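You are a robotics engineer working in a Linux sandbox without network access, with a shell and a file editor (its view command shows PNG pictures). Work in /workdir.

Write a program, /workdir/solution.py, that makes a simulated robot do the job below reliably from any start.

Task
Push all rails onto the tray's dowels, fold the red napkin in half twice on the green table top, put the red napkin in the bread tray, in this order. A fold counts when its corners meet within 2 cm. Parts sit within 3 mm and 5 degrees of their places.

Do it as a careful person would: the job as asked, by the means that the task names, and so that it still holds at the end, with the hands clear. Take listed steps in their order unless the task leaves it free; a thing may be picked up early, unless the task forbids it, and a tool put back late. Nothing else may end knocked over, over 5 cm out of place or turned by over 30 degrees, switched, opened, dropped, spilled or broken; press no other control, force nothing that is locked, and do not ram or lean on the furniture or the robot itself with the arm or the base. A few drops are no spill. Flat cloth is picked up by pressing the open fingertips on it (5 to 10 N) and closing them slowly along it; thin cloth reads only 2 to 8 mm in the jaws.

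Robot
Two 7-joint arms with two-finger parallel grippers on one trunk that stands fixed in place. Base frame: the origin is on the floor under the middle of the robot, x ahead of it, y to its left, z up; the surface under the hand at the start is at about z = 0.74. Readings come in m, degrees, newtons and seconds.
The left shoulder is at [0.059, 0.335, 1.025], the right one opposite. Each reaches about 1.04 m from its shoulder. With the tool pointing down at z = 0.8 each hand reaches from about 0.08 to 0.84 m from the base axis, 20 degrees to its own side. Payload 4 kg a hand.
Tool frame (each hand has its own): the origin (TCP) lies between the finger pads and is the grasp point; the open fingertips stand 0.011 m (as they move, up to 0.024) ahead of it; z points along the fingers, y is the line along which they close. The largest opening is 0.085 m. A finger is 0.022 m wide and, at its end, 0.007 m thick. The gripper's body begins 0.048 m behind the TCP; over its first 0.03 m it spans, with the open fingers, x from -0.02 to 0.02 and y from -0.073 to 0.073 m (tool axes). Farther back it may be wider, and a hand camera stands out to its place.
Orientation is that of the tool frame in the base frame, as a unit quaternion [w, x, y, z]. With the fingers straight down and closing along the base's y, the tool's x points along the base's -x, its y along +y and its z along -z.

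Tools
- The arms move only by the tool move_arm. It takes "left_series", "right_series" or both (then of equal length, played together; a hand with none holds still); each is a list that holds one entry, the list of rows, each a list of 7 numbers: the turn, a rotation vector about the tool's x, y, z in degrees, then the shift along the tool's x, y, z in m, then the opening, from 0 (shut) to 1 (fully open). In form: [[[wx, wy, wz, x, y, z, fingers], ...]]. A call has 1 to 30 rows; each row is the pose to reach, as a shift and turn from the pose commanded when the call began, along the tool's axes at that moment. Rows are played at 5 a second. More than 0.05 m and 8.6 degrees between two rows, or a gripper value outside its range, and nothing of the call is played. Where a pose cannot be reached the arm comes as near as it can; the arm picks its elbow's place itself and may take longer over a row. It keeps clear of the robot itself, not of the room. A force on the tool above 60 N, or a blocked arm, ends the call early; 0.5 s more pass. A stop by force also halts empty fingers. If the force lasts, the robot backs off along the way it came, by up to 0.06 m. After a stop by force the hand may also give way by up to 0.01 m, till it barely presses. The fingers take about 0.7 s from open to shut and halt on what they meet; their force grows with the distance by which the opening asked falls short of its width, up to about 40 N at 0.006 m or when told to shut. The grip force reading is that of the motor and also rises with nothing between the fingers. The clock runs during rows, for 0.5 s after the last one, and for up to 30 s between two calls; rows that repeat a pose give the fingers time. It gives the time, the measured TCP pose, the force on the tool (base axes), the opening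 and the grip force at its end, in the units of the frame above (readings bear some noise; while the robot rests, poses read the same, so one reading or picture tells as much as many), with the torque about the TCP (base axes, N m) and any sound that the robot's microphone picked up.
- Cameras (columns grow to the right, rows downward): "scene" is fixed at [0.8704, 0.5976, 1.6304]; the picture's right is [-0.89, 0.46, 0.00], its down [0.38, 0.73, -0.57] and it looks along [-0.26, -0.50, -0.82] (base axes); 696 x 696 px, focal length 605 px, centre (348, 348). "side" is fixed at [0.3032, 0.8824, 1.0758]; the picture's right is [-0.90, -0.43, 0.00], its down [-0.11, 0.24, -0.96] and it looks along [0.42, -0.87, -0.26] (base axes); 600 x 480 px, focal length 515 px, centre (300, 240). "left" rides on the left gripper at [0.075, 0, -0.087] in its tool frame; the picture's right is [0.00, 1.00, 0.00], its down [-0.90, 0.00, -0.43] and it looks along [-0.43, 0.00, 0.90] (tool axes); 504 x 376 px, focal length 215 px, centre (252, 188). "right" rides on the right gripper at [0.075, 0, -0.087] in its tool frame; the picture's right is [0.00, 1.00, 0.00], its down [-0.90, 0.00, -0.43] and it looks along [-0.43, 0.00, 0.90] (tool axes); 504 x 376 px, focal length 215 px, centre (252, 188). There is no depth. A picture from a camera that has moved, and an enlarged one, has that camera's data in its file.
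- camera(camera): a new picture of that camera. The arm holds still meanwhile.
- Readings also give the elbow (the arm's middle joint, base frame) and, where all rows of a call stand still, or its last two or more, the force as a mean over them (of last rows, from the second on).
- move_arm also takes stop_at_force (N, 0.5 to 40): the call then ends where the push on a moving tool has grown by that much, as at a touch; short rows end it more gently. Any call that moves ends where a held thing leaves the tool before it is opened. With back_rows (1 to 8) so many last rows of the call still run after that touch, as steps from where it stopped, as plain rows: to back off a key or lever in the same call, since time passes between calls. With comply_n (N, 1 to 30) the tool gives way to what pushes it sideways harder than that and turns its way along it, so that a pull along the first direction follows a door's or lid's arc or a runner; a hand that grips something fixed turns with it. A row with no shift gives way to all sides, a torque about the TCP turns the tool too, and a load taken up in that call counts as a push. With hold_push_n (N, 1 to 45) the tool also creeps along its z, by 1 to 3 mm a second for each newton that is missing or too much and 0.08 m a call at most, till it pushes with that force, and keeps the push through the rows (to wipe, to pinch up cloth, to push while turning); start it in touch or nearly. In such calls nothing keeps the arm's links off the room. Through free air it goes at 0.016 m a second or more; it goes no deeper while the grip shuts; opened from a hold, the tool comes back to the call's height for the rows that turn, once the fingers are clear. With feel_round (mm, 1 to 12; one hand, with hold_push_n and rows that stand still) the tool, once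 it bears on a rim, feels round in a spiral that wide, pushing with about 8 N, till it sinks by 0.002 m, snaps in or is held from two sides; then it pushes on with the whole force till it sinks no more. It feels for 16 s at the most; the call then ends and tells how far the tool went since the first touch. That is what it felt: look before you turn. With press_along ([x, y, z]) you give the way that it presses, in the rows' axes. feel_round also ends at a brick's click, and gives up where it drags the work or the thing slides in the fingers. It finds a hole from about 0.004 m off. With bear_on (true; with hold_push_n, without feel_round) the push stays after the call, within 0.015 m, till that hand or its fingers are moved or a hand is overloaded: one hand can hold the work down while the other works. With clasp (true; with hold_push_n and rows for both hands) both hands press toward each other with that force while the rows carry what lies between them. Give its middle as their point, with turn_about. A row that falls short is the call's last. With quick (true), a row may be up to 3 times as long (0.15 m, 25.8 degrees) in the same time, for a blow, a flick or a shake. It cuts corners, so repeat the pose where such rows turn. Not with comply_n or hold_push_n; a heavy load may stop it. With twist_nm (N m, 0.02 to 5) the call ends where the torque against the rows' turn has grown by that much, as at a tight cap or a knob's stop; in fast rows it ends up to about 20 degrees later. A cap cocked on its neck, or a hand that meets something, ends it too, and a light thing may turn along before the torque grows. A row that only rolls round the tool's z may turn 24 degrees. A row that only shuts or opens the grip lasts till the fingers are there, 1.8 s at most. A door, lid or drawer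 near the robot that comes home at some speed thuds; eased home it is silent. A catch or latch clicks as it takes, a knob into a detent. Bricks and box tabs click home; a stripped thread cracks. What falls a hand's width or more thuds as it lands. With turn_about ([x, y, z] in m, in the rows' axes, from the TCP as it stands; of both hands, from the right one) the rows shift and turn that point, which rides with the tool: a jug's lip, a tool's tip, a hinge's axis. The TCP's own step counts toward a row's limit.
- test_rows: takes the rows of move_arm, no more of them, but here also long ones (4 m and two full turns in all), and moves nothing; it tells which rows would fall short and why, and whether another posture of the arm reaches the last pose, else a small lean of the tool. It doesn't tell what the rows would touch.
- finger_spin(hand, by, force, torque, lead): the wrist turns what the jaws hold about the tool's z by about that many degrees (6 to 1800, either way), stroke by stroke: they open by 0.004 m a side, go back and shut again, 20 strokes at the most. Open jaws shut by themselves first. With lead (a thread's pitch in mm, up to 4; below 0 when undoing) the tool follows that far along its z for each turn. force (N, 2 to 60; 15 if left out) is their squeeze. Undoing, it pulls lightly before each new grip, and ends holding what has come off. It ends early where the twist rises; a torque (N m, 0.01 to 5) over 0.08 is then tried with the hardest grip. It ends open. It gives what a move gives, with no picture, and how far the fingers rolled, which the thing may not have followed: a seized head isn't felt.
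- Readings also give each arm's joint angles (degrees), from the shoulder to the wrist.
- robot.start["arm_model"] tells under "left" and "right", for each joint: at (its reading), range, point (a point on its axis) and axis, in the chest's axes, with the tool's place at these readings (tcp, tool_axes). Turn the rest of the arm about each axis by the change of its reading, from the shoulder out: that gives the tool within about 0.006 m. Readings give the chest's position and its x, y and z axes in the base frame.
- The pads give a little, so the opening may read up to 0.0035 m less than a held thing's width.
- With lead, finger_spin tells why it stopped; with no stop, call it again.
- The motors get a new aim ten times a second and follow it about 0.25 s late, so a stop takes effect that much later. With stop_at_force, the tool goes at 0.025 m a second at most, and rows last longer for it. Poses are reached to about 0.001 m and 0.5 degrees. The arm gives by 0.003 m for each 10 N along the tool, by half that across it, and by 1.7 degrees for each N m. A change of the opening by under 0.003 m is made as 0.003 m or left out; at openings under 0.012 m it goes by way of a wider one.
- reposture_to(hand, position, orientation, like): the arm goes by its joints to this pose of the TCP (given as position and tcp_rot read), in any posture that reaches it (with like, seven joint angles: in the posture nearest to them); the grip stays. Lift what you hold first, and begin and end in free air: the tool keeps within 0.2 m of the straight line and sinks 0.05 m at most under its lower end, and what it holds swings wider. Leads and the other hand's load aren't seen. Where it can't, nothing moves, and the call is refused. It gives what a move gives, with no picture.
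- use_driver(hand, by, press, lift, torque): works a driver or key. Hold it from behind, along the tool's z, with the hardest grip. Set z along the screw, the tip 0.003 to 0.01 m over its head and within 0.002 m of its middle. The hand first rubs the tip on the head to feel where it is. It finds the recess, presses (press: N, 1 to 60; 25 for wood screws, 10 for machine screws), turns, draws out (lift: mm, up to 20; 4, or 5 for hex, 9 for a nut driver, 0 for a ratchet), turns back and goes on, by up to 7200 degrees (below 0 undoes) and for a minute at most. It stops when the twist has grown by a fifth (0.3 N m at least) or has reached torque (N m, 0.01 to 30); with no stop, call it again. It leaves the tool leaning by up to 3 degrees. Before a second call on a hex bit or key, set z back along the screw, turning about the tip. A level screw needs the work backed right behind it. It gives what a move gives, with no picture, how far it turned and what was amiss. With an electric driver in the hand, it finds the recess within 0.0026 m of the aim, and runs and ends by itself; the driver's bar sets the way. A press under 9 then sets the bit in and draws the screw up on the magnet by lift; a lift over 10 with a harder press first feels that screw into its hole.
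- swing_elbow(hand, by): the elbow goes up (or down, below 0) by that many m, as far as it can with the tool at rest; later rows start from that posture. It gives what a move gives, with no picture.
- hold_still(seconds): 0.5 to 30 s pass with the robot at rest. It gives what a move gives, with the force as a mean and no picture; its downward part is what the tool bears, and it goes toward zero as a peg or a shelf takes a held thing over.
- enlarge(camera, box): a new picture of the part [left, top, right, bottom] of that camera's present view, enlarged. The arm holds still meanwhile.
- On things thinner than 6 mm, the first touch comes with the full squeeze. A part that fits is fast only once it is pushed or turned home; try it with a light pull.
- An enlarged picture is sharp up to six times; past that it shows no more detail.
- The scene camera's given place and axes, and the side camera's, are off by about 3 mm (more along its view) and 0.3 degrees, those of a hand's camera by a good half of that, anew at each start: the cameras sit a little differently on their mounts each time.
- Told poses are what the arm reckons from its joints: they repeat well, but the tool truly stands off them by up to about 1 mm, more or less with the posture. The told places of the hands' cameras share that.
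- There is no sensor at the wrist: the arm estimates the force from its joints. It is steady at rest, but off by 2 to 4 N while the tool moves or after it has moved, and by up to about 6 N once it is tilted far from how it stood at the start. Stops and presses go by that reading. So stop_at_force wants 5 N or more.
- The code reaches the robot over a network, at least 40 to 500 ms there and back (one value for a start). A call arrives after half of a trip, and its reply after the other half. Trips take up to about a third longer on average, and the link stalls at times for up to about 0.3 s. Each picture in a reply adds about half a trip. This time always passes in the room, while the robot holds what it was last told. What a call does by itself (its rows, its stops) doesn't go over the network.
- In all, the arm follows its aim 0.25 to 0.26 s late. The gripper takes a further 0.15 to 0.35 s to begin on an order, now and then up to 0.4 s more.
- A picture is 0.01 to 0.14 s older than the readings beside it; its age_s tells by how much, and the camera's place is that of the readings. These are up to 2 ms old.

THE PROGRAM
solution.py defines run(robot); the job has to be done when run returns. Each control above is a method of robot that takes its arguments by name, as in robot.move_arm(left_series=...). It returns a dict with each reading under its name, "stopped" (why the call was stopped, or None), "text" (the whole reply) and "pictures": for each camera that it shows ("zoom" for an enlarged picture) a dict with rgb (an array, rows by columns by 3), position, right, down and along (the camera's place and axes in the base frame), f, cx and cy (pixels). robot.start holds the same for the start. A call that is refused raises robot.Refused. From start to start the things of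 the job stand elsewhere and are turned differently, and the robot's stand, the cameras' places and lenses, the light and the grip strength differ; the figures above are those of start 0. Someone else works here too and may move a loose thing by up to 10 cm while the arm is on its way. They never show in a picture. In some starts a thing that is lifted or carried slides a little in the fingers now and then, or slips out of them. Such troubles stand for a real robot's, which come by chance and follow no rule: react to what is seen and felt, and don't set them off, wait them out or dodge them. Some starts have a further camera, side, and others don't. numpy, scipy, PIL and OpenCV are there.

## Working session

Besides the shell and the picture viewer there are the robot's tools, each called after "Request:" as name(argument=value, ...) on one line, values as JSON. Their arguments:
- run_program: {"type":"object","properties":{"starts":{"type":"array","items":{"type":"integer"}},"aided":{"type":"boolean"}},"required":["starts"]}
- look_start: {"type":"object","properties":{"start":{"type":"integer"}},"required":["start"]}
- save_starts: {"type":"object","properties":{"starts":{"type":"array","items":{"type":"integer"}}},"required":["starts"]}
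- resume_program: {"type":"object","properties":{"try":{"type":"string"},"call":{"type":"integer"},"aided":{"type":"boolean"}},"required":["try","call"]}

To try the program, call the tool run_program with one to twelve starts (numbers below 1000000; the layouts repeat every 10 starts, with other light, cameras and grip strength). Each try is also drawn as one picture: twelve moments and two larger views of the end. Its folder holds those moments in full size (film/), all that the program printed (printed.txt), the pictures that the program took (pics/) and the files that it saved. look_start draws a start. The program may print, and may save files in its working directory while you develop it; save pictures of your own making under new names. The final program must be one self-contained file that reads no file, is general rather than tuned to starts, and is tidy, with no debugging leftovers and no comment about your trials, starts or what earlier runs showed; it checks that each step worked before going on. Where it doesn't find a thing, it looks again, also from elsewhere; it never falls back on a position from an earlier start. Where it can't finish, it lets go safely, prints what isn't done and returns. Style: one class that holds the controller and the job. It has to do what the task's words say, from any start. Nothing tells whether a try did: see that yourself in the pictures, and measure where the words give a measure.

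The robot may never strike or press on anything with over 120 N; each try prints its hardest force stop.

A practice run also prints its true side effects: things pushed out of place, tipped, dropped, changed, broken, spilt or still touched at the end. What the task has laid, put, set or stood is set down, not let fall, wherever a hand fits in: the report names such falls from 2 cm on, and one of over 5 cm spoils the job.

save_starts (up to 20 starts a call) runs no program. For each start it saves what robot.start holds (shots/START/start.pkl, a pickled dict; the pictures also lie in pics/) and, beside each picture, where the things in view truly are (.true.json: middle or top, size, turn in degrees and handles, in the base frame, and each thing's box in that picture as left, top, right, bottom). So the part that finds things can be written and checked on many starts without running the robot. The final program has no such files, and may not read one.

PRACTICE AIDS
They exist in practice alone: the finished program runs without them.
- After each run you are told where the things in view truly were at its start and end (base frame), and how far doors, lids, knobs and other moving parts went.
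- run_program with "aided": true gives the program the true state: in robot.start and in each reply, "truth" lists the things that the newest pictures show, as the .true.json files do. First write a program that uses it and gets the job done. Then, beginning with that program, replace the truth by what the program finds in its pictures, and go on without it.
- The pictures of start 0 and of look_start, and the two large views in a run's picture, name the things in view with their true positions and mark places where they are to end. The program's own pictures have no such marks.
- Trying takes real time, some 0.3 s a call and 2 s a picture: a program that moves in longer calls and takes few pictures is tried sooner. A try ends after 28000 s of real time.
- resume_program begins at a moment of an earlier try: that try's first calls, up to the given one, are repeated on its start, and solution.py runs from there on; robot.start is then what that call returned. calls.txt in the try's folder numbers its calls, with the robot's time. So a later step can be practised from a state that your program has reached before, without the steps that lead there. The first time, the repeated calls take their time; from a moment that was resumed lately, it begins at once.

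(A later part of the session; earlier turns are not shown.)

```bash
cd /workdir; cat src/c_vision.py
```

```text
    # ------------------------------------------------------------------ vision

    def look(self, camera, box=None):
        """A new picture, or an enlarged part of one, with its materials told apart."""
        if box is None:
            picture = self.robot.camera(camera=camera)["pictures"][camera]
        else:
            picture = self.robot.enlarge(camera=camera, box=box)["pictures"]["zoom"]
        view = self.classify(camera, picture)
        view["gripper"] = np.zeros(view["light"].shape, bool)
        if camera in HANDS:
            axes = ("right", "down", "along")
            told = Pose(view["position"], np.stack([view[axis] for axis in axes], 1))
            there = self.pose(camera)
            eye = compose(there, self.mount.setdefault(camera, compose(inverse(there), told)))
            view.update(zip(axes, eye.R.T), position=eye.p)
            finger = self.gap(camera) / 2 + 0.009
            for middle, size in (((0, finger, -0.02), (0.026, 0.022, 0.065)),
                                 ((0, finger + 0.025, -0.053), (0.04, 0.065, 0.045)),
                                 ((0, 0.0, -0.067), (0.044, 0.08, 0.04))):
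                for mirror in ([1, 1, 1], [1, -1, 1]):
                    part = compose(there, Pose(np.multiply(middle, mirror), np.eye(3)))
                    view["gripper"] |= silhouette(view, part, size)
        return view

    def calibrate(self, hand):
        """Correct the place of a hand's camera by where it sees the wide open fingers' pads.

        Their dark inner faces are set off by a light strip along the camera's side.
        """
        view, there = self.look(hand, [118, 150, 386, 350]), self.pose(hand)
        (x, y, z), spread = np.eye(3) * 0.001, np.linspace(-1, 1, 8)[:, None]
        face, side = 43 * y, (14 * spread - 9.5) * z
        edges = [(face + 11.5 * x + side, 0.5 * y, -0.5 * x), (face - 11.5 * x + side, -x, x),
                 (face + 11.5 * x + (3 + 2 * spread) * y - 27 * z, 0.5 * z, -0.5 * z),
                 (face + 11.5 * z + 6 * spread * x, z, -z)]
        pairs = [np.vstack([(edge[0] + edge[i]) * [1, mirror, 1] for edge in edges for mirror in (1, -1)])
                 for i in (1, 2)]
        shift = np.zeros(3)
        for step in (0.001, 0.0002):
            shifts = shift + step * (np.indices((17, 17, 17)).reshape(3, -1).T - 8)
            light, dark = (sample(view["light"], project(view, there.p + (points + shifts[:, None])
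                                                         @ there.R.T)) for points in pairs)
            scores = np.tanh((light - dark) / 0.4).mean(1)
            shift = shifts[np.argmax(scores)]
        if scores.max() > 0.5:
            self.mount[hand].p[:] -= shift
            self.calibrated.add(hand)

    def classify(self, camera, picture):
        """Masks of table, rails, tray and napkin, by their colours relative to the table's."""
        view = dict(picture, camera=camera, rgb=np.asarray(picture["rgb"], np.float32))
        for key in ("position", "right", "down", "along"):
            view[key] = np.asarray(picture[key], float)
        logs = np.log(cv2.GaussianBlur(view["rgb"], (0, 0), 1.0) + 4)
        colour = np.dstack([logs[..., 0] - logs[..., 1], logs[..., 1] - logs[..., 2], logs.mean(2)])
        greenish = (colour[..., 0] < -0.02) & (colour[..., 1] - colour[..., 0] > 0.22)
        greenish = morph(greenish & (colour[..., 2] > np.log(25)), cv2.MORPH_OPEN, 3)
        if greenish.mean() > 0.04:
            self.table_colour[camera] = np.median(colour[greenish], axis=0)
        red, yellow, light = np.moveaxis(
            colour - self.table_colour.get(camera, np.array([-0.17, 0.19, 4.3])), 2, 0)
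        view["light"] = light
        view["green"] = (red < 0.12) & (yellow - red > -0.17) & (light > -1.3)
        view["redness"] = red - 1.2 * yellow
        scale = view["f"] / max(view["position"][2] - self.table_z, 0.1)
        view["napkin"] = morph(morph(view["redness"] > 0.78, cv2.MORPH_OPEN, 1),
                               cv2.MORPH_CLOSE, np.clip(0.005 * scale, 2, 14))
        wood = (red > 0.25) & ~view["napkin"]
        view["tray"] = wood & (yellow - 0.9 * red + 0.1 * light > -0.25) & (yellow > 0.05)
        view["rail"] = wood & ~view["tray"] & (yellow > -0.2) & (red - 0.5 * light > 0.42)
        view["backdrop"] = view["green"] | view["tray"]
        view["coloured"] = view["backdrop"] | view["napkin"]
        return view

    def mapped(self, views, name, height):
        """For each cell of the map, how many views show that material at that height."""
        points = self.grid + (self.table_z + height) * UP
        return sum((sample(view[name], project(view, points)) > 0.5).astype(np.int32)
                   for view in views)

    def map_table(self, views):
        """Widen the known table top by what these views show of it."""
        green = morph(self.mapped(views, "green", 0.0) > 0, cv2.MORPH_OPEN, 8)
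        known = largest(morph(green | self.table, cv2.MORPH_CLOSE, 15)) & (green | self.table)
        if known.any():
            hull = cv2.convexHull(cv2.findNonZero(known.astype(np.uint8)))
            self.table = cv2.fillConvexPoly(np.zeros(MAP_SHAPE, np.uint8), hull, 1) > 0

    def inside_table(self, points):
        """How far points lie inside the table's edge."""
        depth = cv2.distanceTransform(self.table.astype(np.uint8), cv2.DIST_L2, 5) * CELL
        return sample(depth, cells(points).reshape(1, -1, 2)).reshape(np.shape(points)[:-1])

    def find_rectangles(self, evidence, sizes, least, limit, headings=range(-90, 90, 2)):
        """Rectangles (name, pose) that cover the positive cells of a map and end where they do."""
        found = []
        rows, columns = np.nonzero(evidence > 0)
        if len(rows) < 50:
            return found
        centre = np.array([columns.max() + columns.min(), rows.max() + rows.min()]) / 2
        half = int(np.hypot(np.ptp(rows), np.ptp(columns)) / 2) + 20
        offsets = np.arange(-half, half + 1)
        candidates = []
        for heading in headings:
            along, across = level(heading)[1::-1], level(heading + 90)[1::-1]
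            matrix = np.c_[along, across, centre - half * (along + across)]
            turned = cv2.warpAffine(evidence.astype(np.float32), matrix, (len(offsets),) * 2,
                                    flags=cv2.INTER_LINEAR | cv2.WARP_INVERSE_MAP)
            for name, (length, width) in sizes.items():
                n, m = int(length / CELL) // 2, max(int(width / CELL) // 2 - 1, 1)
                ends, sides = cv2.blur(turned, (9, 2 * m + 1)), cv2.blur(turned, (2 * n - 1, 3))
                score = (cv2.blur(turned, (2 * n - 1, 2 * m + 1))
                         - 0.25 * np.maximum(np.roll(ends, n + 6, 1), np.roll(ends, -n - 6, 1))
                         - 0.05 * (np.roll(sides, m + 5, 0) + np.roll(sides, -m - 5, 0)))
                peaks = (score > least) & (score >= cv2.dilate(score, np.ones((9, 31))))
                for row, column in zip(*np.nonzero(peaks)):
                    place = MAP_ORIGIN + CELL * (matrix @ [column, row, 1])[::-1]
                    candidates.append((score[row, column], name,
                                       Pose(np.r_[place, self.table_z], turn(UP, heading))))
        taken = np.zeros(MAP_SHAPE, bool)
        for _, name, pose in sorted(candidates, key=lambda c: -c[0])[:400]:
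            area = footprint(pose, *sizes[name])
            if len(found) < limit and taken[area].mean() < 0.25:
                found.append((name, pose))
                taken |= footprint(pose, sizes[name][0], sizes[name][1] + 0.008)
        return found

    @staticmethod
    def outline(view, pose, box):
        """Points (body frame) on a box's outline in a view, their edges' directions and sides."""
        eye, half = pose.R.T @ (view["position"] - pose.p) - box.middle, box.size / 2
        points, directions, sides = [], [], []
        for axis, a, b in ((0, 1, 2), (1, 0, 2), (2, 0, 1)):
            places = np.linspace(-1, 1, max(int(box.size[axis] / 0.004), 7))
            for i, j in ((-1, -1), (-1, 1), (1, -1), (1, 1)):
                if (i * eye[a] > half[a]) != (j * eye[b] > half[b]):
                    edge = np.zeros((len(places), 3))
                    edge[:, axis] = places * max(half[axis] - 0.003, half[axis] / 2)
                    edge[:, a], edge[:, b] = i * half[a], j * half[b]
                    points.append(edge + box.middle)
                    directions.append(np.tile(np.eye(3)[axis], (len(places), 1)))
                    sides.append(np.full(len(places), min(2 * axis + (i > 0), 4)))
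        return np.vstack(points), np.vstack(directions), np.concatenate(sides)

    def edge_offsets(self, view, pose, box, radius):
        """Where a view shows a box's outline: points, pixel normals, offsets, edge numbers."""
        points, directions, numbers = self.outline(view, pose, box)
        world = pose.p + points @ pose.R.T
        uv = project(view, world)
        tangent = project(view, world + 0.001 * directions @ pose.R.T) - uv
        tangent /= np.maximum(np.linalg.norm(tangent, axis=1, keepdims=True), 1e-9)
        normal = tangent[:, ::-1] * [1, -1]
        middle = project(view, pose.p + pose.R @ box.middle)
        normal *= np.sign(np.sum(normal * (uv - middle), 1, keepdims=True))
        scale = view["f"] / max(np.median((world - view["position"]) @ view["along"]), 0.05)
        reach = int(max(radius * scale, 2) * 2) + 9
        steps = np.arange(-reach, reach + 1) / 2
        lines = uv[:, None] + normal[:, None] * steps[:, None]

        def profile(image):
            return sum(sample(image, lines + tangent[:, None] * k) for k in (-1, 0, 1)) / 3

        index = np.arange(9, len(steps) - 9)
        inner, outer = (cv2.blur(profile(view[name]), (5, 1)) for name in (box.inside, box.outside))
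        score = inner[:, index - 5] + outer[:, index + 5]
        score += 0.2 * (inner[:, index - 2] + outer[:, index + 2])
        best = np.argmax(score - 0.1 * np.abs(steps[index]) / steps[-1], axis=1)
        each = np.arange(len(uv))
        rgb = profile(view["rgb"])[each[:, None], index[best][:, None] + np.arange(-8, 9)]
        first, last = rgb[:, 1:4].mean(1), rgb[:, -4:-1].mean(1)
        contrast = np.maximum(np.sum((first - last) ** 2, 1), 1.0)
        share = np.einsum("nkc,nc->nk", rgb[:, 3:-3] - last[:, None], first - last)
        share = np.clip(share / contrast[:, None], 0, 1)
        offsets = steps[index[best]] - 2.75 + 0.5 * share.sum(1)
        good = score[each, best] > 1.75
        return points[good], normal[good], offsets[good], numbers[good]

    def fit_body(self, views, pose, boxes, freedom, radius, marks=()):
        """Fit a body of boxes to its outline. `freedom`: how far it may shift (m) and turn (degrees).

        `marks` are (view, point in the body's frame, pixel place). Gives the pose and, for the
        sides -y, +y, -x and +x, how much edge the best view confirms, in the first box's edges.
        """
        freedom = np.asarray(freedom, float) + 1e-7
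        moved, support = np.zeros(6), np.zeros(4)
        nudges = np.eye(6) * np.r_[[1e-4] * 3, [1e-2] * 3]

        def stepped(change):
            return compose(pose, Pose(change[:3], turn(change[3:], 1)))

        for search in (radius, radius / 2, min(radius / 3, 0.003), 0.0015):
            parts = [(view, *map(np.concatenate, zip(*(self.edge_offsets(view, pose, box, search)
                                                       for box in boxes)))) for view in views]
            for view, point, uv in marks:
                miss = uv - project(view, pose.p + pose.R @ point)
                parts.append((view, np.tile(point, (16, 1)), np.tile(np.eye(2), (8, 1)),
                              np.tile(miss, 8), np.full(16, 4)))
            slopes, offsets = [], np.concatenate([part[3] for part in parts])
            if len(offsets) < 8:
                return pose, np.zeros(4)
            for view, points, normals, _, _ in parts:
                before = project(view, pose.p + points @ pose.R.T)
                slopes.append(np.stack([
                    np.sum((project(view, q.p + points @ q.R.T) - before) * normals, 1)
                    for q in map(stepped, nudges)], 1) / nudges.sum(0))
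            slopes, change = np.vstack(slopes), np.zeros(6)
            for spread in (20.0, 5.0, 2.0, 1.0, 0.6, 0.6):
                weights = 1 / (1 + ((offsets - slopes @ change) / spread) ** 2) ** 2
                weighted = slopes.T * weights
                change = np.linalg.solve(weighted @ slopes + np.diag(freedom ** -2),
                                         weighted @ offsets - moved / freedom ** 2)
            fits = np.abs(offsets - slopes @ change) < 1.2
            pose, moved, support = stepped(change), moved + change, np.zeros(4)
            totals = np.maximum(boxes[0].size[[0, 0, 1, 1]] // 0.004, 7)
            for part, kept in zip(parts, np.split(fits, np.cumsum([len(p[3]) for p in parts]))):
                support = np.maximum(support, np.bincount(part[4][kept], minlength=5)[:4] / totals)
        return pose, support

    def find_hole(self, view, pose, place, search):
        """The pixel place of a rail's hole near `place` along its top, or None."""
        pitch = 0.00025
        along, across = np.meshgrid(place + np.arange(-search - 0.008, search + 0.008, pitch),
                                    np.arange(-0.0065, 0.0066, pitch), indexing="ij")
        points = pose.p + np.stack([along, across, np.full_like(along, 0.015)], -1) @ pose.R.T
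        uv = project(view, points)
        seen = sample(np.ones(view["light"].shape), uv) > 0.99
        if seen.mean() < 0.3:
            return None
        grey = sample(view["rgb"][..., 0], uv)
        usual = np.percentile(grey[seen], 60)
        dark = np.clip((0.85 - grey / usual) / 0.3, 0, 1) * seen
        score = (cv2.filter2D(dark, -1, disc(15) / disc(15).sum())
                 - cv2.blur(dark, (41, 81)))[:, dark.shape[1] // 2]
        score[:28] = score[-28:] = 0
        row = int(np.argmax(score))
        weights = dark * (np.hypot(along - along[row, 0], across) < 0.0062)
        if score[row] < 0.35 or not seen[row - 22:row + 23].all():
            return None
        return project(view, np.tensordot(weights, points, 2) / weights.sum())
```

```bash
cd /workdir; sed -n 1,290p src/d_rails.py
```

```text
    # ------------------------------------------------------------------ the tray

    def lookout(self, hand, y=None):
        """The ways to a place, by default at its own side, from where a hand looks down."""
        y = 0.36 * SIDE[hand] if y is None else y
        return [self.rise(hand, 0.13), Way(np.array([0.56, y, self.table_z + 0.28]), tool(0, 25), 1.0)]

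    def survey(self, aside=0.0):
        """Pictures of the table from both hands and from the scene camera."""
        self.travel({"left": self.lookout("left", 0.36 + aside),
                     "right": self.lookout("right", -0.12 + aside)}, settle=1)
        for hand in set(HANDS) - self.calibrated:
            self.calibrate(hand)
        views = [self.look(camera) for camera in (*HANDS, "scene")]
        self.map_table(views)
        return views

    @staticmethod
    def tray_boxes(slots):
        """The tray's base and the rails in these slots."""
        boxes = [Box(TRAY_SIZE, "tray", "green")]
        for kind, x, y in (SLOTS[slot] for slot in slots):
            size = RAIL_SIZE[kind][[1, 0, 2]] if kind == "short" else RAIL_SIZE[kind]
            boxes.append(Box(size, "rail", "backdrop", np.array([x, y, (TRAY_SIZE[2] + size[2]) / 2])))
        return boxes

    def find_tray(self, views):
        """Find the tray anywhere in these views."""
        tray, rail, green = (self.mapped(views, name, TRAY_TOP) > 0 for name in ("tray", "rail", "green"))
        wood = largest(morph(tray & self.table, cv2.MORPH_OPEN, 6))
        if self.seated:
            wood = (tray | rail) & self.table & morph(wood, cv2.MORPH_DILATE, 50)
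        evidence = np.where(green, -1.0, wood)
        headings = (range(-90, 90, 2) if self.tray is None
                    else heading_of(self.tray.R[:, 0]) + np.arange(-44, 45, 2))
        for _, pose in self.find_rectangles(evidence, {"tray": TRAY_SIZE[:2]}, 0.45, 1, headings):
            pose = Pose(pose.p + (TRAY_TOP - TRAY_SIZE[2] / 2) * UP, pose.R)
            pose, support = self.fit_body(views, pose, self.tray_boxes(SLOTS),
                                          [0.05, 0.05, 0, 0, 0, 10], 0.02)
            if min(support[:2].max(), support[2:].max()) > 0.15 or self.seated:
                self.tray = pose
                return
        raise Setback("the tray is not in view")

    def tray_misfit(self, view):
        """The area in which a view shows table within the tray's outline, or tray around it."""
        inner, outer, around = (footprint(self.tray, *TRAY_SIZE[:2] + 2 * margin)
                                for margin in (-0.01, 0.015, 0.08))
        green, wood = (self.mapped([view], name, TRAY_TOP) > 0 for name in ("green", "tray"))
        wrong = green & inner | wood & self.table & around & ~outer
        return morph(wrong, cv2.MORPH_OPEN, 3).sum() * CELL ** 2

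    def track_tray(self, views, radius=0.012):
        """Refine the tray's pose from close views; True if two of its edges confirm it."""
        boxes = self.tray_boxes(self.seated if self.carried else SLOTS)
        pose, support = self.fit_body(views, self.tray, boxes, [0.01, 0.01, 0, 0, 0, 3], radius)
        confirmed = min(support[:2].max(), support[2:].max()) > 0.1 and support.sum() > 0.45
        if confirmed:
            self.tray = pose
        return confirmed

    def view_tray(self):
        """A picture from above the tray, which is looked for again if it is not there."""
        for _ in range(3):
            above = np.r_[self.tray.p[:2] - [0.125, 0], self.table_z + 0.26]
            self.travel({"right": [self.rise("right", 0.12),
                                   Way(above, tool(0, 25), None if self.carried else 1.0)]}, settle=1)
            view = self.look("right")
            if self.track_tray([view], 0.02) and self.tray_misfit(view) < 0.002:
                return view
            self.find_tray([view, self.look("scene")])
        raise Setback("the tray cannot be made out")

    def measure_tray(self):
        """Find the tray; its known size checks the table's height, its dowels its far end."""
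        for aside in (0.0, -0.2, 0.2, 0.0):
            try:
                self.tray = None
                self.find_tray(self.survey(aside))
                view = self.view_tray()
                break
            except Setback as setback:
                print("Looking again:", setback)
        else:
            raise Setback("the tray was not found")
        self.map_table([view])
        self.travel({"right": [Way(np.r_[self.tray.p[:2] - [0.04, 0], self.table_z + 0.19])]}, settle=1)
        view = self.look("right")
        pose, support = self.fit_body([view], self.tray, self.tray_boxes(()),
                                      [0.02, 0.02, 0.02, 0, 0, 3], 0.015)
        if support[:2].min() > 0.3 and abs(pose.p[2] - self.tray.p[2]) > 0.004:
            self.tray, self.table_z = pose, pose.p[2] - TRAY_TOP + TRAY_SIZE[2] / 2
        self.track_tray([view], 0.005)
        grey = cv2.GaussianBlur(view["light"], (0, 0), 0.7)
        relief = np.sqrt(np.abs(cv2.blur((grey - cv2.medianBlur(grey, 5)) ** 2, (9, 9))))
        _, x, _ = SLOTS["divider"]
        dowels = np.array([[[end * x, side * RAIL_HOLE["short"], 0.02] for side in (-1, 1)]
                           for end in (1, -1)])
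        ahead, behind = sample(relief, project(view, self.tray.p + dowels @ self.tray.R.T)).sum(1)
        if behind > 2 * ahead:
            self.tray = Pose(self.tray.p, turn(UP, 180) @ self.tray.R)

    def slot_pose(self, slot, tray=None):
        """Where a slot's rail sits; its x is the heading from which the hand brings it."""
        tray = self.tray if tray is None else tray
        kind, x, y = SLOTS[slot]
        pose = compose(tray, Pose(np.array([x, y, TRAY_SIZE[2] / 2 + 0.015]),
                                  turn(UP, 90 if kind == "short" else 0)))
        if pose.R[:, 0] @ level(-90 if kind == "short" else 0) < 0:
            pose = Pose(pose.p, turn(UP, 180) @ pose.R)
        return pose

    def slot_in_reach(self, slot, tray=None):
        grasp = self.rail_grasp(SLOTS[slot][0], self.slot_pose(slot, tray))
        return self.spare_reach("right", grasp.p + 0.04 * UP, grasp.R)

    def handle(self):
        """The dowel (tray frame) by which the tray is slid: a near one, away from the napkin."""
        end = -np.sign(self.tray.R[0, 0])
        return np.array([end * SLOTS["far"][1], end * RAIL_HOLE["short"], 0.0])

    def slide_tray(self, by):
        """Lift the tray's near end by a dowel, clear of the table's edge, and slide it."""
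        hand, R = "right", tool(heading_of(self.tray.R[:, 0] * np.sign(self.tray.R[0, 0])))
        height = self.table_z + TRAY_TOP + TIP + 0.003

        def dowel():
            return np.r_[(self.tray.p + self.tray.R @ self.handle())[:2], height]

        self.travel({hand: [self.rise(hand, 0.11), Way(dowel() + 0.05 * UP, R, 0.36)]})
        self.track_tray([self.look(hand)], 0.006)
        if self.move(hand, dowel(), step=0.015, stop_at_force=10):
            self.shift(hand, 0.05 * UP)
            raise Setback("the fingers met something beside the dowel")
        self.move(hand, opening=0.0)
        there = self.aim[hand].p
        try:
            if not 0.004 < self.gap(hand) < 0.011:
                raise Setback("the dowel was missed")
            self.play({hand: [Way(there + 0.006 * UP), Way(there + by + 0.006 * UP),
                              Way(there + by)]}, step=0.016, rows=2)
        finally:
            self.tray = Pose(self.tray.p + (self.aim[hand].p - there) * [1, 1, 0], self.tray.R)
            self.move(hand, opening=0.36)
            self.shift(hand, 0.06 * UP)

    def draw_tray_near(self, slot):
        """Slide the tray toward the robot until a slot is in reach."""
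        for _ in range(4):
            if self.slot_in_reach(slot) > 0:
                return
            if self.tray_home is None:
                self.tray_home = self.tray
            way = unit(self.tray.R @ (self.handle() * [1.85, 1, 0]))
            for distance in np.arange(0.01, 0.3, 0.004):
                tray = Pose(self.tray.p + distance * way, self.tray.R)
                if self.slot_in_reach(slot, tray) > 0.013 or self.inside_table(tray.p) < 0.07:
                    break
            self.slide_tray(distance * way)
            self.view_tray()
        raise Setback("the tray's far dowels stay out of reach")

    def put_tray_back(self):
        for _ in range(4):
            if self.tray_home is None or np.linalg.norm(self.tray.p - self.tray_home.p) < 0.02:
                self.tray_home = None
                return
            self.slide_tray((self.tray_home.p - self.tray.p
                             + (self.tray_home.R - self.tray.R) @ self.handle()) * [1, 1, 0])
            self.view_tray()
        raise Setback("the tray does not go back to its place")

    # ------------------------------------------------------------------ the rails

    def on_tray(self, point):
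        return (np.abs(self.tray.R.T @ (point - self.tray.p))[:2] < TRAY_SIZE[:2] / 2 + 0.02).all()

    def find_rails(self, views, near=None):
        """The loose rails; with `near`, in a view from above that place, also those that lie flat."""
        base = TRAY_TOP if near is not None and self.on_tray(near) else 0.0
        for view in views:
            doubt = 0.005 * np.linalg.norm(view["position"] - self.tray.p)
            view["clear"] = morph(view["green"], cv2.MORPH_ERODE, 0.005 * view["f"])
            view["loose"] = view["rail"] & ~view["gripper"]
            for slot in self.seated:
                size = RAIL_SIZE[SLOTS[slot][0]] + 0.004 + 3 * doubt
                view["loose"] &= ~silhouette(view, self.slot_pose(slot), size)
        green, rail, tray, napkin = (self.mapped(views, name, base + 0.027) > 0
                                     for name in ("clear", "loose", "tray", "napkin"))
        rail &= morph(self.table | footprint(self.tray, *TRAY_SIZE[:2]), cv2.MORPH_DILATE, 4)
        sizes = {(kind, True): size[:2] for kind, size in RAIL_SIZE.items()}
        if near is not None:
            rail &= np.linalg.norm(self.grid[..., :2] - near[:2], axis=-1) < 0.25
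            sizes.update({(kind, False): size[::2] for kind, size in RAIL_SIZE.items()})
        evidence = np.select([green, rail, tray | napkin], [-1.0, 1.0, -0.5], 0.0)
        return [Rail(kind, Pose(pose.p + (base + (0.015 if standing else 0.008)) * UP, pose.R), standing)
                for (kind, standing), pose
                in self.find_rectangles(evidence, sizes, 0.55 if base else 0.8, 12)
                if self.inside_table(pose.p) > 0.02 or self.on_tray(pose.p)]

    @staticmethod
    def rail_grasp(kind, pose, ahead=None):
        """The hand's pose on a rail: leaning along it, with the hole ahead in the camera's view."""
        if ahead is None:
            ahead = 0.012 if kind == "long" else 0.0
        return Pose(pose.p + pose.R @ [ahead, 0, 0.016], pose.R @ tool(0, RAIL_LEAN))

    def facing(self, hand, rail):
        """The hand's spare reach at a rail, and the rail's pose, turned end for end if that helps."""
        options = []
        for half_turns in (0, 1):
            pose = Pose(rail.pose.p, turn(UP, 180 * half_turns) @ rail.pose.R)
            grasp = self.rail_grasp(rail.kind, pose)
            if abs(heading_of(pose.R[:, 0])) < 110:
                options.append((self.spare_reach(hand, grasp.p + 0.07 * UP, grasp.R), pose))
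        return max(options, key=lambda option: option[0])

    def grip_rail(self, hand, grasp, pose, step):
        """Go down to a grasp, or till the fingertips touch, and grip the rail that is at `pose`."""
        touched = self.move(hand, grasp.p, step=step, settle=1, stop_at_force=8)
        self.move(hand, self.pose(hand).p + 0.002 * UP if touched else None, opening=0.0)
        if not 0.012 < self.gap(hand) < 0.036:
            raise Setback("the jaws did not close on the rail")
        there = self.pose(hand)
        along = unit(np.cross(UP, there.R[:, 1]))
        middle = there.p + along * (along @ (pose.p - there.p))
        pose = Pose(np.r_[middle[:2], pose.p[2]], turn(UP, heading_of(along)))
        self.carried = hand, compose(inverse(there), pose), pose
        return self.carried[1]

    def pick_rail(self, hand, rail):
        """Grip a rail. Gives its pose in the tool's frame, or None if it does not stand there."""
        pose, other = self.facing(hand, rail)[1], HANDS[hand == "left"]
        grasp = self.rail_grasp(rail.kind, pose)
        self.travel({hand: [self.rise(hand, 0.11), Way(grasp.p + 0.075 * UP, grasp.R, 0.5)],
                     other: self.lookout(other)}, settle=1)
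        for _ in range(3):
            view = self.look(hand)
            found, support = self.fit_body([view], pose, [Box(RAIL_SIZE[rail.kind], "rail", "coloured")],
                                           [0.02, 0.01, 0, 0, 0, 4], 0.012)
            hole = self.find_hole(view, found, RAIL_HOLE[rail.kind], 0.008)
            if support[:2].max() < 0.3 or support[:2].min() < 0.1 or hole is None:
                return None
            moved, pose = np.linalg.norm(found.p - pose.p), found
            grasp = self.rail_grasp(rail.kind, pose)
            if moved < 0.006:
                break
            self.travel({hand: [Way(grasp.p + 0.075 * UP, grasp.R)]}, settle=1)
        self.move(hand, grasp.p + 0.032 * UP, grasp.R, 0.34, step=0.02)
        held = self.grip_rail(hand, grasp, pose, 0.005)
        if self.gap(hand) > 0.019:
            raise Setback("the jaws closed on more than the rail")
        return held

    def rescue_rail(self, hand, rail, place):
        """Take up a rail that lies flat or on top of something, and stand it at a free place."""
        other, pose = HANDS[hand == "left"], self.facing(hand, rail)[1]
        self.travel({hand: [self.rise(hand, 0.13)], other: self.lookout(other)})
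        for _ in range(3):
            R = pose.R @ tool(0, RAIL_LEAN)
            self.move(hand, pose.p + 0.17 * UP - 0.04 * pose.R[:, 0], R, 1.0, settle=1)
            view = self.look(hand)
            rails = self.find_rails([view], pose.p)
            if not rails:
                raise Setback("the rail is not where it was seen")
            found = min(rails, key=lambda found: np.linalg.norm(found.pose.p - pose.p))
            moved, pose = np.linalg.norm(found.pose.p - pose.p), self.facing(hand, found)[1]
            if np.linalg.norm(pose.p - rail.pose.p) > 0.06:
                raise Setback("the rail has been moved")
            if moved < 0.012:
                break
        along, across = np.meshgrid(np.linspace(-0.015, 0.015, 7),
                                    np.r_[-0.03:-0.018:0.002, 0.02:0.032:0.002])
        beside = np.stack([along, across, np.zeros_like(along)], -1)
        seats = [(self.slot_pose(slot), RAIL_HOLE[SLOTS[slot][0]]) for slot in SLOTS]
        dowels = np.array([seat.p + side * hole * seat.R[:, 0]
                           for seat, hole in seats for side in (-1, 1)])
        dowels, hole = (dowels - pose.p) @ pose.R[:, :2], RAIL_HOLE[found.kind]
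        caught = np.hypot(np.abs(dowels[:, 0]) - hole, dowels[:, 1]) < 0.009

        def merit(ahead):
            """Room for the fingers, reach, and nearness to a dowel that the rail has caught."""
            grasp = self.rail_grasp(found.kind, pose, ahead)
            room = sample(view["coloured"], project(view, pose.p + (beside + [ahead, 0, 0]) @ pose.R.T))
            in_the_way = (np.abs(dowels[~caught] - [ahead, 0]) < [0.022, 0.04]).all(1).any()
            spare = self.spare_reach(hand, grasp.p + 0.06 * UP, grasp.R)
            return (room.mean() - 0.5 * in_the_way + 50 * min(spare, 0)
                    - np.abs(ahead - np.r_[dowels[caught, 0], 0.05][0]) * (3 if caught.any() else 1))
```

```bash
cd /workdir; sed -n 290,560p src/d_rails.py; cat tools/log.sh; ls runs | tail -20
```

```text
        ahead = max((side * step for side in (1, -1) for step in np.arange(0.035, hole + 0.005, 0.01)),
                    key=merit)
        grasp = self.rail_grasp(found.kind, Pose(np.r_[pose.p[:2], self.table_z + 0.004], pose.R), ahead)
        self.travel({hand: [Way(grasp.p + 0.1 * UP, grasp.R, 0.55)]})
        self.grip_rail(hand, grasp, pose, 0.005)
        flat, there = self.gap(hand) > 0.023, self.pose(hand)
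        pose = self.carried[2]
        pose.p[2] = max(there.p[2] - 0.027, self.table_z) + (0.008 if flat else 0.015)
        held = compose(inverse(there), pose)
        self.carried = hand, held, pose
        if caught.any():
            self.draw_off_dowel(hand)
        if flat:
            hand, held = other, self.hand_over(hand, held, found.kind, ahead, place)
        self.lay_rail(hand, held, place, 0.03)

    def draw_off_dowel(self, hand):
        """Lift the held rail off a dowel; it is let down again if the tray comes along."""
        def edges():
            return self.fit_body([self.look(hand)], self.tray, self.tray_boxes(self.seated),
                                 [0.002, 0.002, 0, 0, 0, 0.5], 0.003)[1].sum()

        before, (p, R) = edges(), self.aim[hand]
        self.play({hand: [Way(p + height * UP, turn(UP, swing) @ R) for height, swing
                          in ((0.006, 2), (0.014, -2), (0.022, 2), (0.035, 0))]}, rows=4)
        if edges() < 0.4 * before:
            self.move(hand, p, step=0.005, stop_at_force=10)
            self.carried = None
            raise Setback("the rail sticks on a dowel")

    def hand_over(self, giver, held, kind, ahead, place):
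        """Pass a rail that was gripped lying flat to the other hand, which holds it upright."""
        taker = HANDS[giver == "left"]
        middle = np.array([0.66, np.clip(place.p[1], -0.05, 0.12), self.table_z + 0.13])
        given, taken = (Pose(middle, turn([1, 0, 0], -45 * SIDE[hand])) for hand in (giver, taker))
        offer = compose(given, inverse(held))
        grasp = self.rail_grasp(kind, taken, ahead - np.sign(ahead) * 0.125)
        self.travel({giver: [self.rise(giver, 0.13), Way(*offer)],
                     taker: [self.rise(taker, 0.13), Way(grasp.p + 0.08 * taken.R[:, 2], grasp.R, 0.6)]},
                    step=0.035)
        self.travel({taker: [Way(grasp.p)]}, step=0.02)
        self.move(taker, opening=0.0)
        if not 0.012 < self.gap(taker) < 0.02:
            self.move(taker, opening=0.6)
            self.shift(taker, 0.08 * taken.R[:, 2])
            self.travel({taker: self.lookout(taker)})
            raise Setback("the other hand did not get hold of the rail")
        self.move(giver, opening=0.65)
        self.carried = taker, compose(inverse(self.pose(taker)), taken), place
        self.shift(giver, 0.07 * given.R[:, 2], step=0.025)
        self.travel({giver: self.lookout(giver)[1:]})
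        return self.carried[1]

    def free_place(self, kind, views):
        """A free place for a rail that both hands reach."""
        things = sum(self.mapped(views, name, 0.0) for name in ("rail", "tray", "napkin")) > 0
        things = morph(things & (self.mapped(views, "green", 0.0) == 0), cv2.MORPH_OPEN, 1)
        room = cv2.distanceTransform((self.table & ~things).astype(np.uint8), cv2.DIST_L2, 5) * CELL
        middles = self.grid[::5, ::5][room[::5, ::5] > 0.02] + (self.table_z + 0.015) * UP
        middles = middles[middles[:, 1] > -0.15]
        best, half = (-0.012, None), RAIL_SIZE[kind][0] / 2
        for heading in np.arange(-40.0, 41.0, 5.0) if len(middles) else ():
            R = turn(UP, heading)
            grasp = self.rail_grasp(kind, Pose(middles, R))
            line = middles[:, None] + np.linspace(-half, half, 25)[:, None] * R[:, 0]
            spare = np.min([self.spare_reach(hand, grasp.p + 0.07 * UP, grasp.R) for hand in HANDS], 0)
            score = np.minimum(np.minimum(spare / 2, sample(room, cells(line)).min(1) - 0.025), 0.02)
            score -= 0.01 * np.abs(middles[:, 1] - 0.05) + 1e-5 * abs(heading)
            if score.max() > best[0]:
                best = score.max(), Pose(middles[np.argmax(score)], R)
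        if best[1] is None:
            raise Setback("there is no free place for a rail")
        return best[1]

    def lay_rail(self, hand, held, pose, doubt=0.012):
        """Carry the held rail to a pose on the table, set it down by touch and let go."""
        goal = compose(pose, inverse(held))
        self.travel({hand: [self.rise(hand, 0.075 + doubt), Way(goal.p + (0.042 + doubt) * UP, goal.R),
                            Way(goal.p + doubt * UP)]}, step=0.035)
        self.move(hand, goal.p - doubt * UP, step=0.004, stop_at_force=8)
        self.move(hand, opening=(self.gap(hand) + 0.011) / JAW)
        self.carried = None
        self.shift(hand, 0.05 * UP, step=0.025)

    def fetch_rail(self, kind, attempt):
        """Get a rail of this kind into the right hand, by way of the left one if need be."""
        views = self.survey((0.0, 0.0, 0.12, -0.12, -0.26)[attempt % 5])
        rails = [rail for rail in self.find_rails(views) if not self.on_tray(rail.pose.p)]
        wanted = sorted((rail for rail in rails if rail.kind == kind),
                        key=lambda rail: -self.facing("right", rail)[0])
        if not wanted:
            raise Setback("no %s rail is in view" % kind)
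        rail = wanted[attempt // 2 % len(wanted)]
        others = [other for other in rails if other is not rail
                  and np.linalg.norm(other.pose.p - rail.pose.p) < 0.1]
        if attempt % 4 == 3 and others:
            rail = min(others, key=lambda other: np.linalg.norm(other.pose.p - rail.pose.p))
        hand = "right" if self.facing("right", rail)[0] > 0 else max(
            HANDS, key=lambda hand: self.facing(hand, rail)[0])
        place = None if hand == "right" else self.free_place(rail.kind, views)
        held = self.pick_rail(hand, rail)
        if held is not None and hand == "right" and rail.kind == kind:
            return held
        place = place or self.free_place(rail.kind, views)
        if held is None:
            self.rescue_rail(hand, rail, place)
        else:
            self.lay_rail(hand, held, place)
        held = self.pick_rail("right", Rail(kind, place, True)) if rail.kind == kind else None
        if held is None:
            raise Setback("no %s rail stands at the free place" % kind)
        return held

    def rail_in_hand(self, kind, held, gripped=None):
        """Measure the held rail's pose in the tool's frame, by its outline and its hole.

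        `gripped` is the hole's place in the picture when the rail still stood on the table.
        """
        view = self.look("right", [126, 0, 378, 188])
        there, mark = self.pose("right"), np.array([RAIL_HOLE[kind], 0, 0.015])
        boxes, pose = [Box(RAIL_SIZE[kind], "rail", "coloured")], compose(there, held)
        pose, _ = self.fit_body([view], pose, boxes, [0.02, 0.003, 0, 0, 0, 1], 0.005)
        hole = self.find_hole(view, pose, mark[0], 0.025)
        if hole is None:
            raise Setback("the rail has slid far in the fingers")
        if gripped is not None and np.linalg.norm(hole - gripped) < 2.5:
            return held, hole, view
        slid = gripped is not None
        pose, support = self.fit_body([view], compose(there, held) if slid else pose, boxes,
                                      [0.02, 0.003, 0.01 * slid, 0, 5 * slid, 1], 0.005,
                                      [(view, mark, hole)])
        if support[:2].max() < 0.12:
            raise Setback("the held rail cannot be made out")
        return compose(inverse(there), pose), hole, view

    def push_rail(self, goal):
        """From just over the dowels, push the held rail down to the hand's goal. True if home.

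        A rail that bears on both dowels is felt round; one that has caught one of them is swung.
        """
        hand, down = "right", [*map(float, -goal.R[2])]

        def above():
            return self.pose(hand).p[2] - goal.p[2]

        self.shift(hand, -0.011 * UP, step=0.004, settle=1)
        if above() < DOWEL - 0.004:
            self.shift(hand, -(above() + 0.012) * UP, step=0.005, stop_at_force=7)
        for width in (1.0, 1.5, 2.0):
            there = self.pose(hand).p
            if above() > DOWEL - 0.004:
                self.move(hand, there, rows=3, hold_push_n=10, feel_round=3 * width, press_along=down)
            elif above() > 0.005:
                self.play({hand: [Way(there, turn(UP, 1.5 * width * side) @ goal.R)
                                  for side in (1, 0, -1, 0)]}, rows=6, hold_push_n=7, press_along=down)
        return above() < 0.005

    def seat_rail(self, slot, held):
        """Bring the held rail over its dowels, line it up by eye and push it home."""
        hand, kind = "right", SLOTS[slot][0]
        held, hole, _ = self.rail_in_hand(kind, held)
        for attempt in range(4):
            seat = self.slot_pose(slot)
            inward = unit((self.tray.p - seat.p) * [1, 1, 0]) * (-1 if slot == "divider" else 1)
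            goal = compose(seat, inverse(held))
            beside = goal.p + 0.03 * inward + 0.042 * UP
            if self.spare_reach(hand, beside, goal.R) < -0.015:
                raise Setback("the dowels are out of reach")
            ways = [Way(beside, goal.R)]
            if np.linalg.norm(beside - self.aim[hand].p) > 0.06:
                ways = [self.rise(hand, 0.115), Way(np.r_[beside[:2], self.table_z + 0.115], goal.R),
                        *ways]
            self.travel({hand: ways}, step=0.04, settle=1)
            held, hole, close = self.rail_in_hand(kind, held, hole)
            if not self.track_tray([self.look(hand), close]):
                self.view_tray()
                continue
            goal = compose(self.slot_pose(slot), inverse(held))
            self.move(hand, goal.p + 0.04 * UP, goal.R, step=0.02)
            self.trim(hand, Pose(goal.p + (DOWEL + (0.0045 if kind == "short" else 0.009)) * UP, goal.R))
            if kind == "long":
                self.shift(hand, -0.0045 * UP)
            home = self.push_rail(goal)
            if home or self.pose(hand).p[2] < goal.p[2] + DOWEL - 0.006:
                self.move(hand, self.pose(hand).p, opening=0.34)
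                self.carried = None
                self.shift(hand, 0.075 * UP, step=0.025, settle=1)
                self.aim[hand] = self.pose(hand)
                return
            self.shift(hand, 0.02 * UP, step=0.01)
        raise Setback("the rail does not go onto its dowels")

    def holes_at(self, view, slot):
        """Marks of the holes that a view from above, or its enlargement, shows in a slot's rail."""
        seat, hole, marks = self.slot_pose(slot), RAIL_HOLE[SLOTS[slot][0]], []
        top = seat.p + 0.015 * UP + np.linspace(-1, 1, 40)[:, None] * hole * seat.R[:, 0]
        if sample(view["coloured"], project(view, top[None, 4:-4])).mean() > 0.3:
            return marks
        for place, point in ((-hole, top[0]), (hole, top[-1])):
            close, uv = view, self.find_hole(view, seat, place, 0.005)
            if uv is None and not (marks and slot in self.seated):
                middle = np.clip(project(view, point), [63, 47], np.subtract(view["light"].shape[::-1], [63, 47]))
                close = self.look(view["camera"], [*map(int, np.r_[middle - [63, 47], middle + [63, 47]])])
                uv = self.find_hole(close, seat, place, 0.005)
            if uv is not None:
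                marks.append((close, self.tray.R.T @ (point - self.tray.p), uv))
        return marks

    def check_slots(self, view):
        """Note the slots in which a view from above shows a rail with both holes on the dowels."""
        holes = {slot: self.holes_at(view, slot) for slot in SLOTS}
        self.tray, _ = self.fit_body([view], self.tray, self.tray_boxes(self.seated),
                                     [0.003, 0.003, 0, 0, 0, 1], 0.004,
                                     [mark for slot in self.seated for mark in holes[slot]])
        distance = view["position"][2] - self.tray.p[2]
        self.seated = [slot for slot, marks in holes.items() if (slot in self.seated) + sum(
            np.linalg.norm(uv - project(close, self.tray.p + self.tray.R @ point))
            < 0.003 * close["f"] / distance for close, point, uv in marks) >= 2]

    def build_tray(self):
        """Push the five rails on; for those out of reach the tray is drawn nearer meanwhile."""
        self.measure_tray()
        shorts = sorted((slot for slot in SLOTS if SLOTS[slot][0] == "short"),
                        key=lambda slot: -self.slot_pose(slot).p[0])
        failures = 0
        for _ in range(45):
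            try:
                self.let_go()
                view = self.view_tray()
                self.check_slots(view)
                empty = [slot for slot in (*shorts, "right", "left") if slot not in self.seated]
                if not empty:
                    return self.put_tray_back()
                strays = [rail for rail in self.find_rails([view], self.tray.p)
                          if self.on_tray(rail.pose.p)]
                if strays:
                    rail = strays[failures % len(strays)]
                    self.rescue_rail("right", rail, self.free_place(rail.kind, self.survey()))
                    continue
                if empty[0] not in shorts[:2]:
                    self.put_tray_back()
                self.draw_tray_near(empty[0])
                self.seat_rail(empty[0], self.fetch_rail(SLOTS[empty[0]][0], failures))
                failures = 0
            except Setback as setback:
                print("Once more:", setback)
                failures += SLIPPED not in str(setback)
        raise Setback("not all rails are on their dowels")

    def let_go(self):
        """Put a rail that is still held back where it was taken, and open the hands."""
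        if self.carried is not None and self.gap(self.carried[0]) > 0.008:
            self.aim = {hand: self.pose(hand) for hand in HANDS}
            self.lay_rail(*self.carried, 0.02)
        self.carried = None
        for hand in HANDS:
            if self.opening[hand] < 0.1:
                self.move(hand, opening=0.4)
#!/bin/bash
# tools/log.sh RUN [N]: the cloth part of a log
grep -v "swivel\|fit_body\|find_hole\|track_tray\|  tray P\|touch $" /workdir/runs/$1*/log.txt | tail -${2:-70} | cut -c1-${3:-210}
064_start65
064_start66
064_start67
064_start68
064_start74
064_start94
065_start64
066_start64
067_start64
068_start64
069_start64
070_start64
071_start64
072_start64
073_start64
074_start64
075_start64
076_start64
077_start64
078_start64
```

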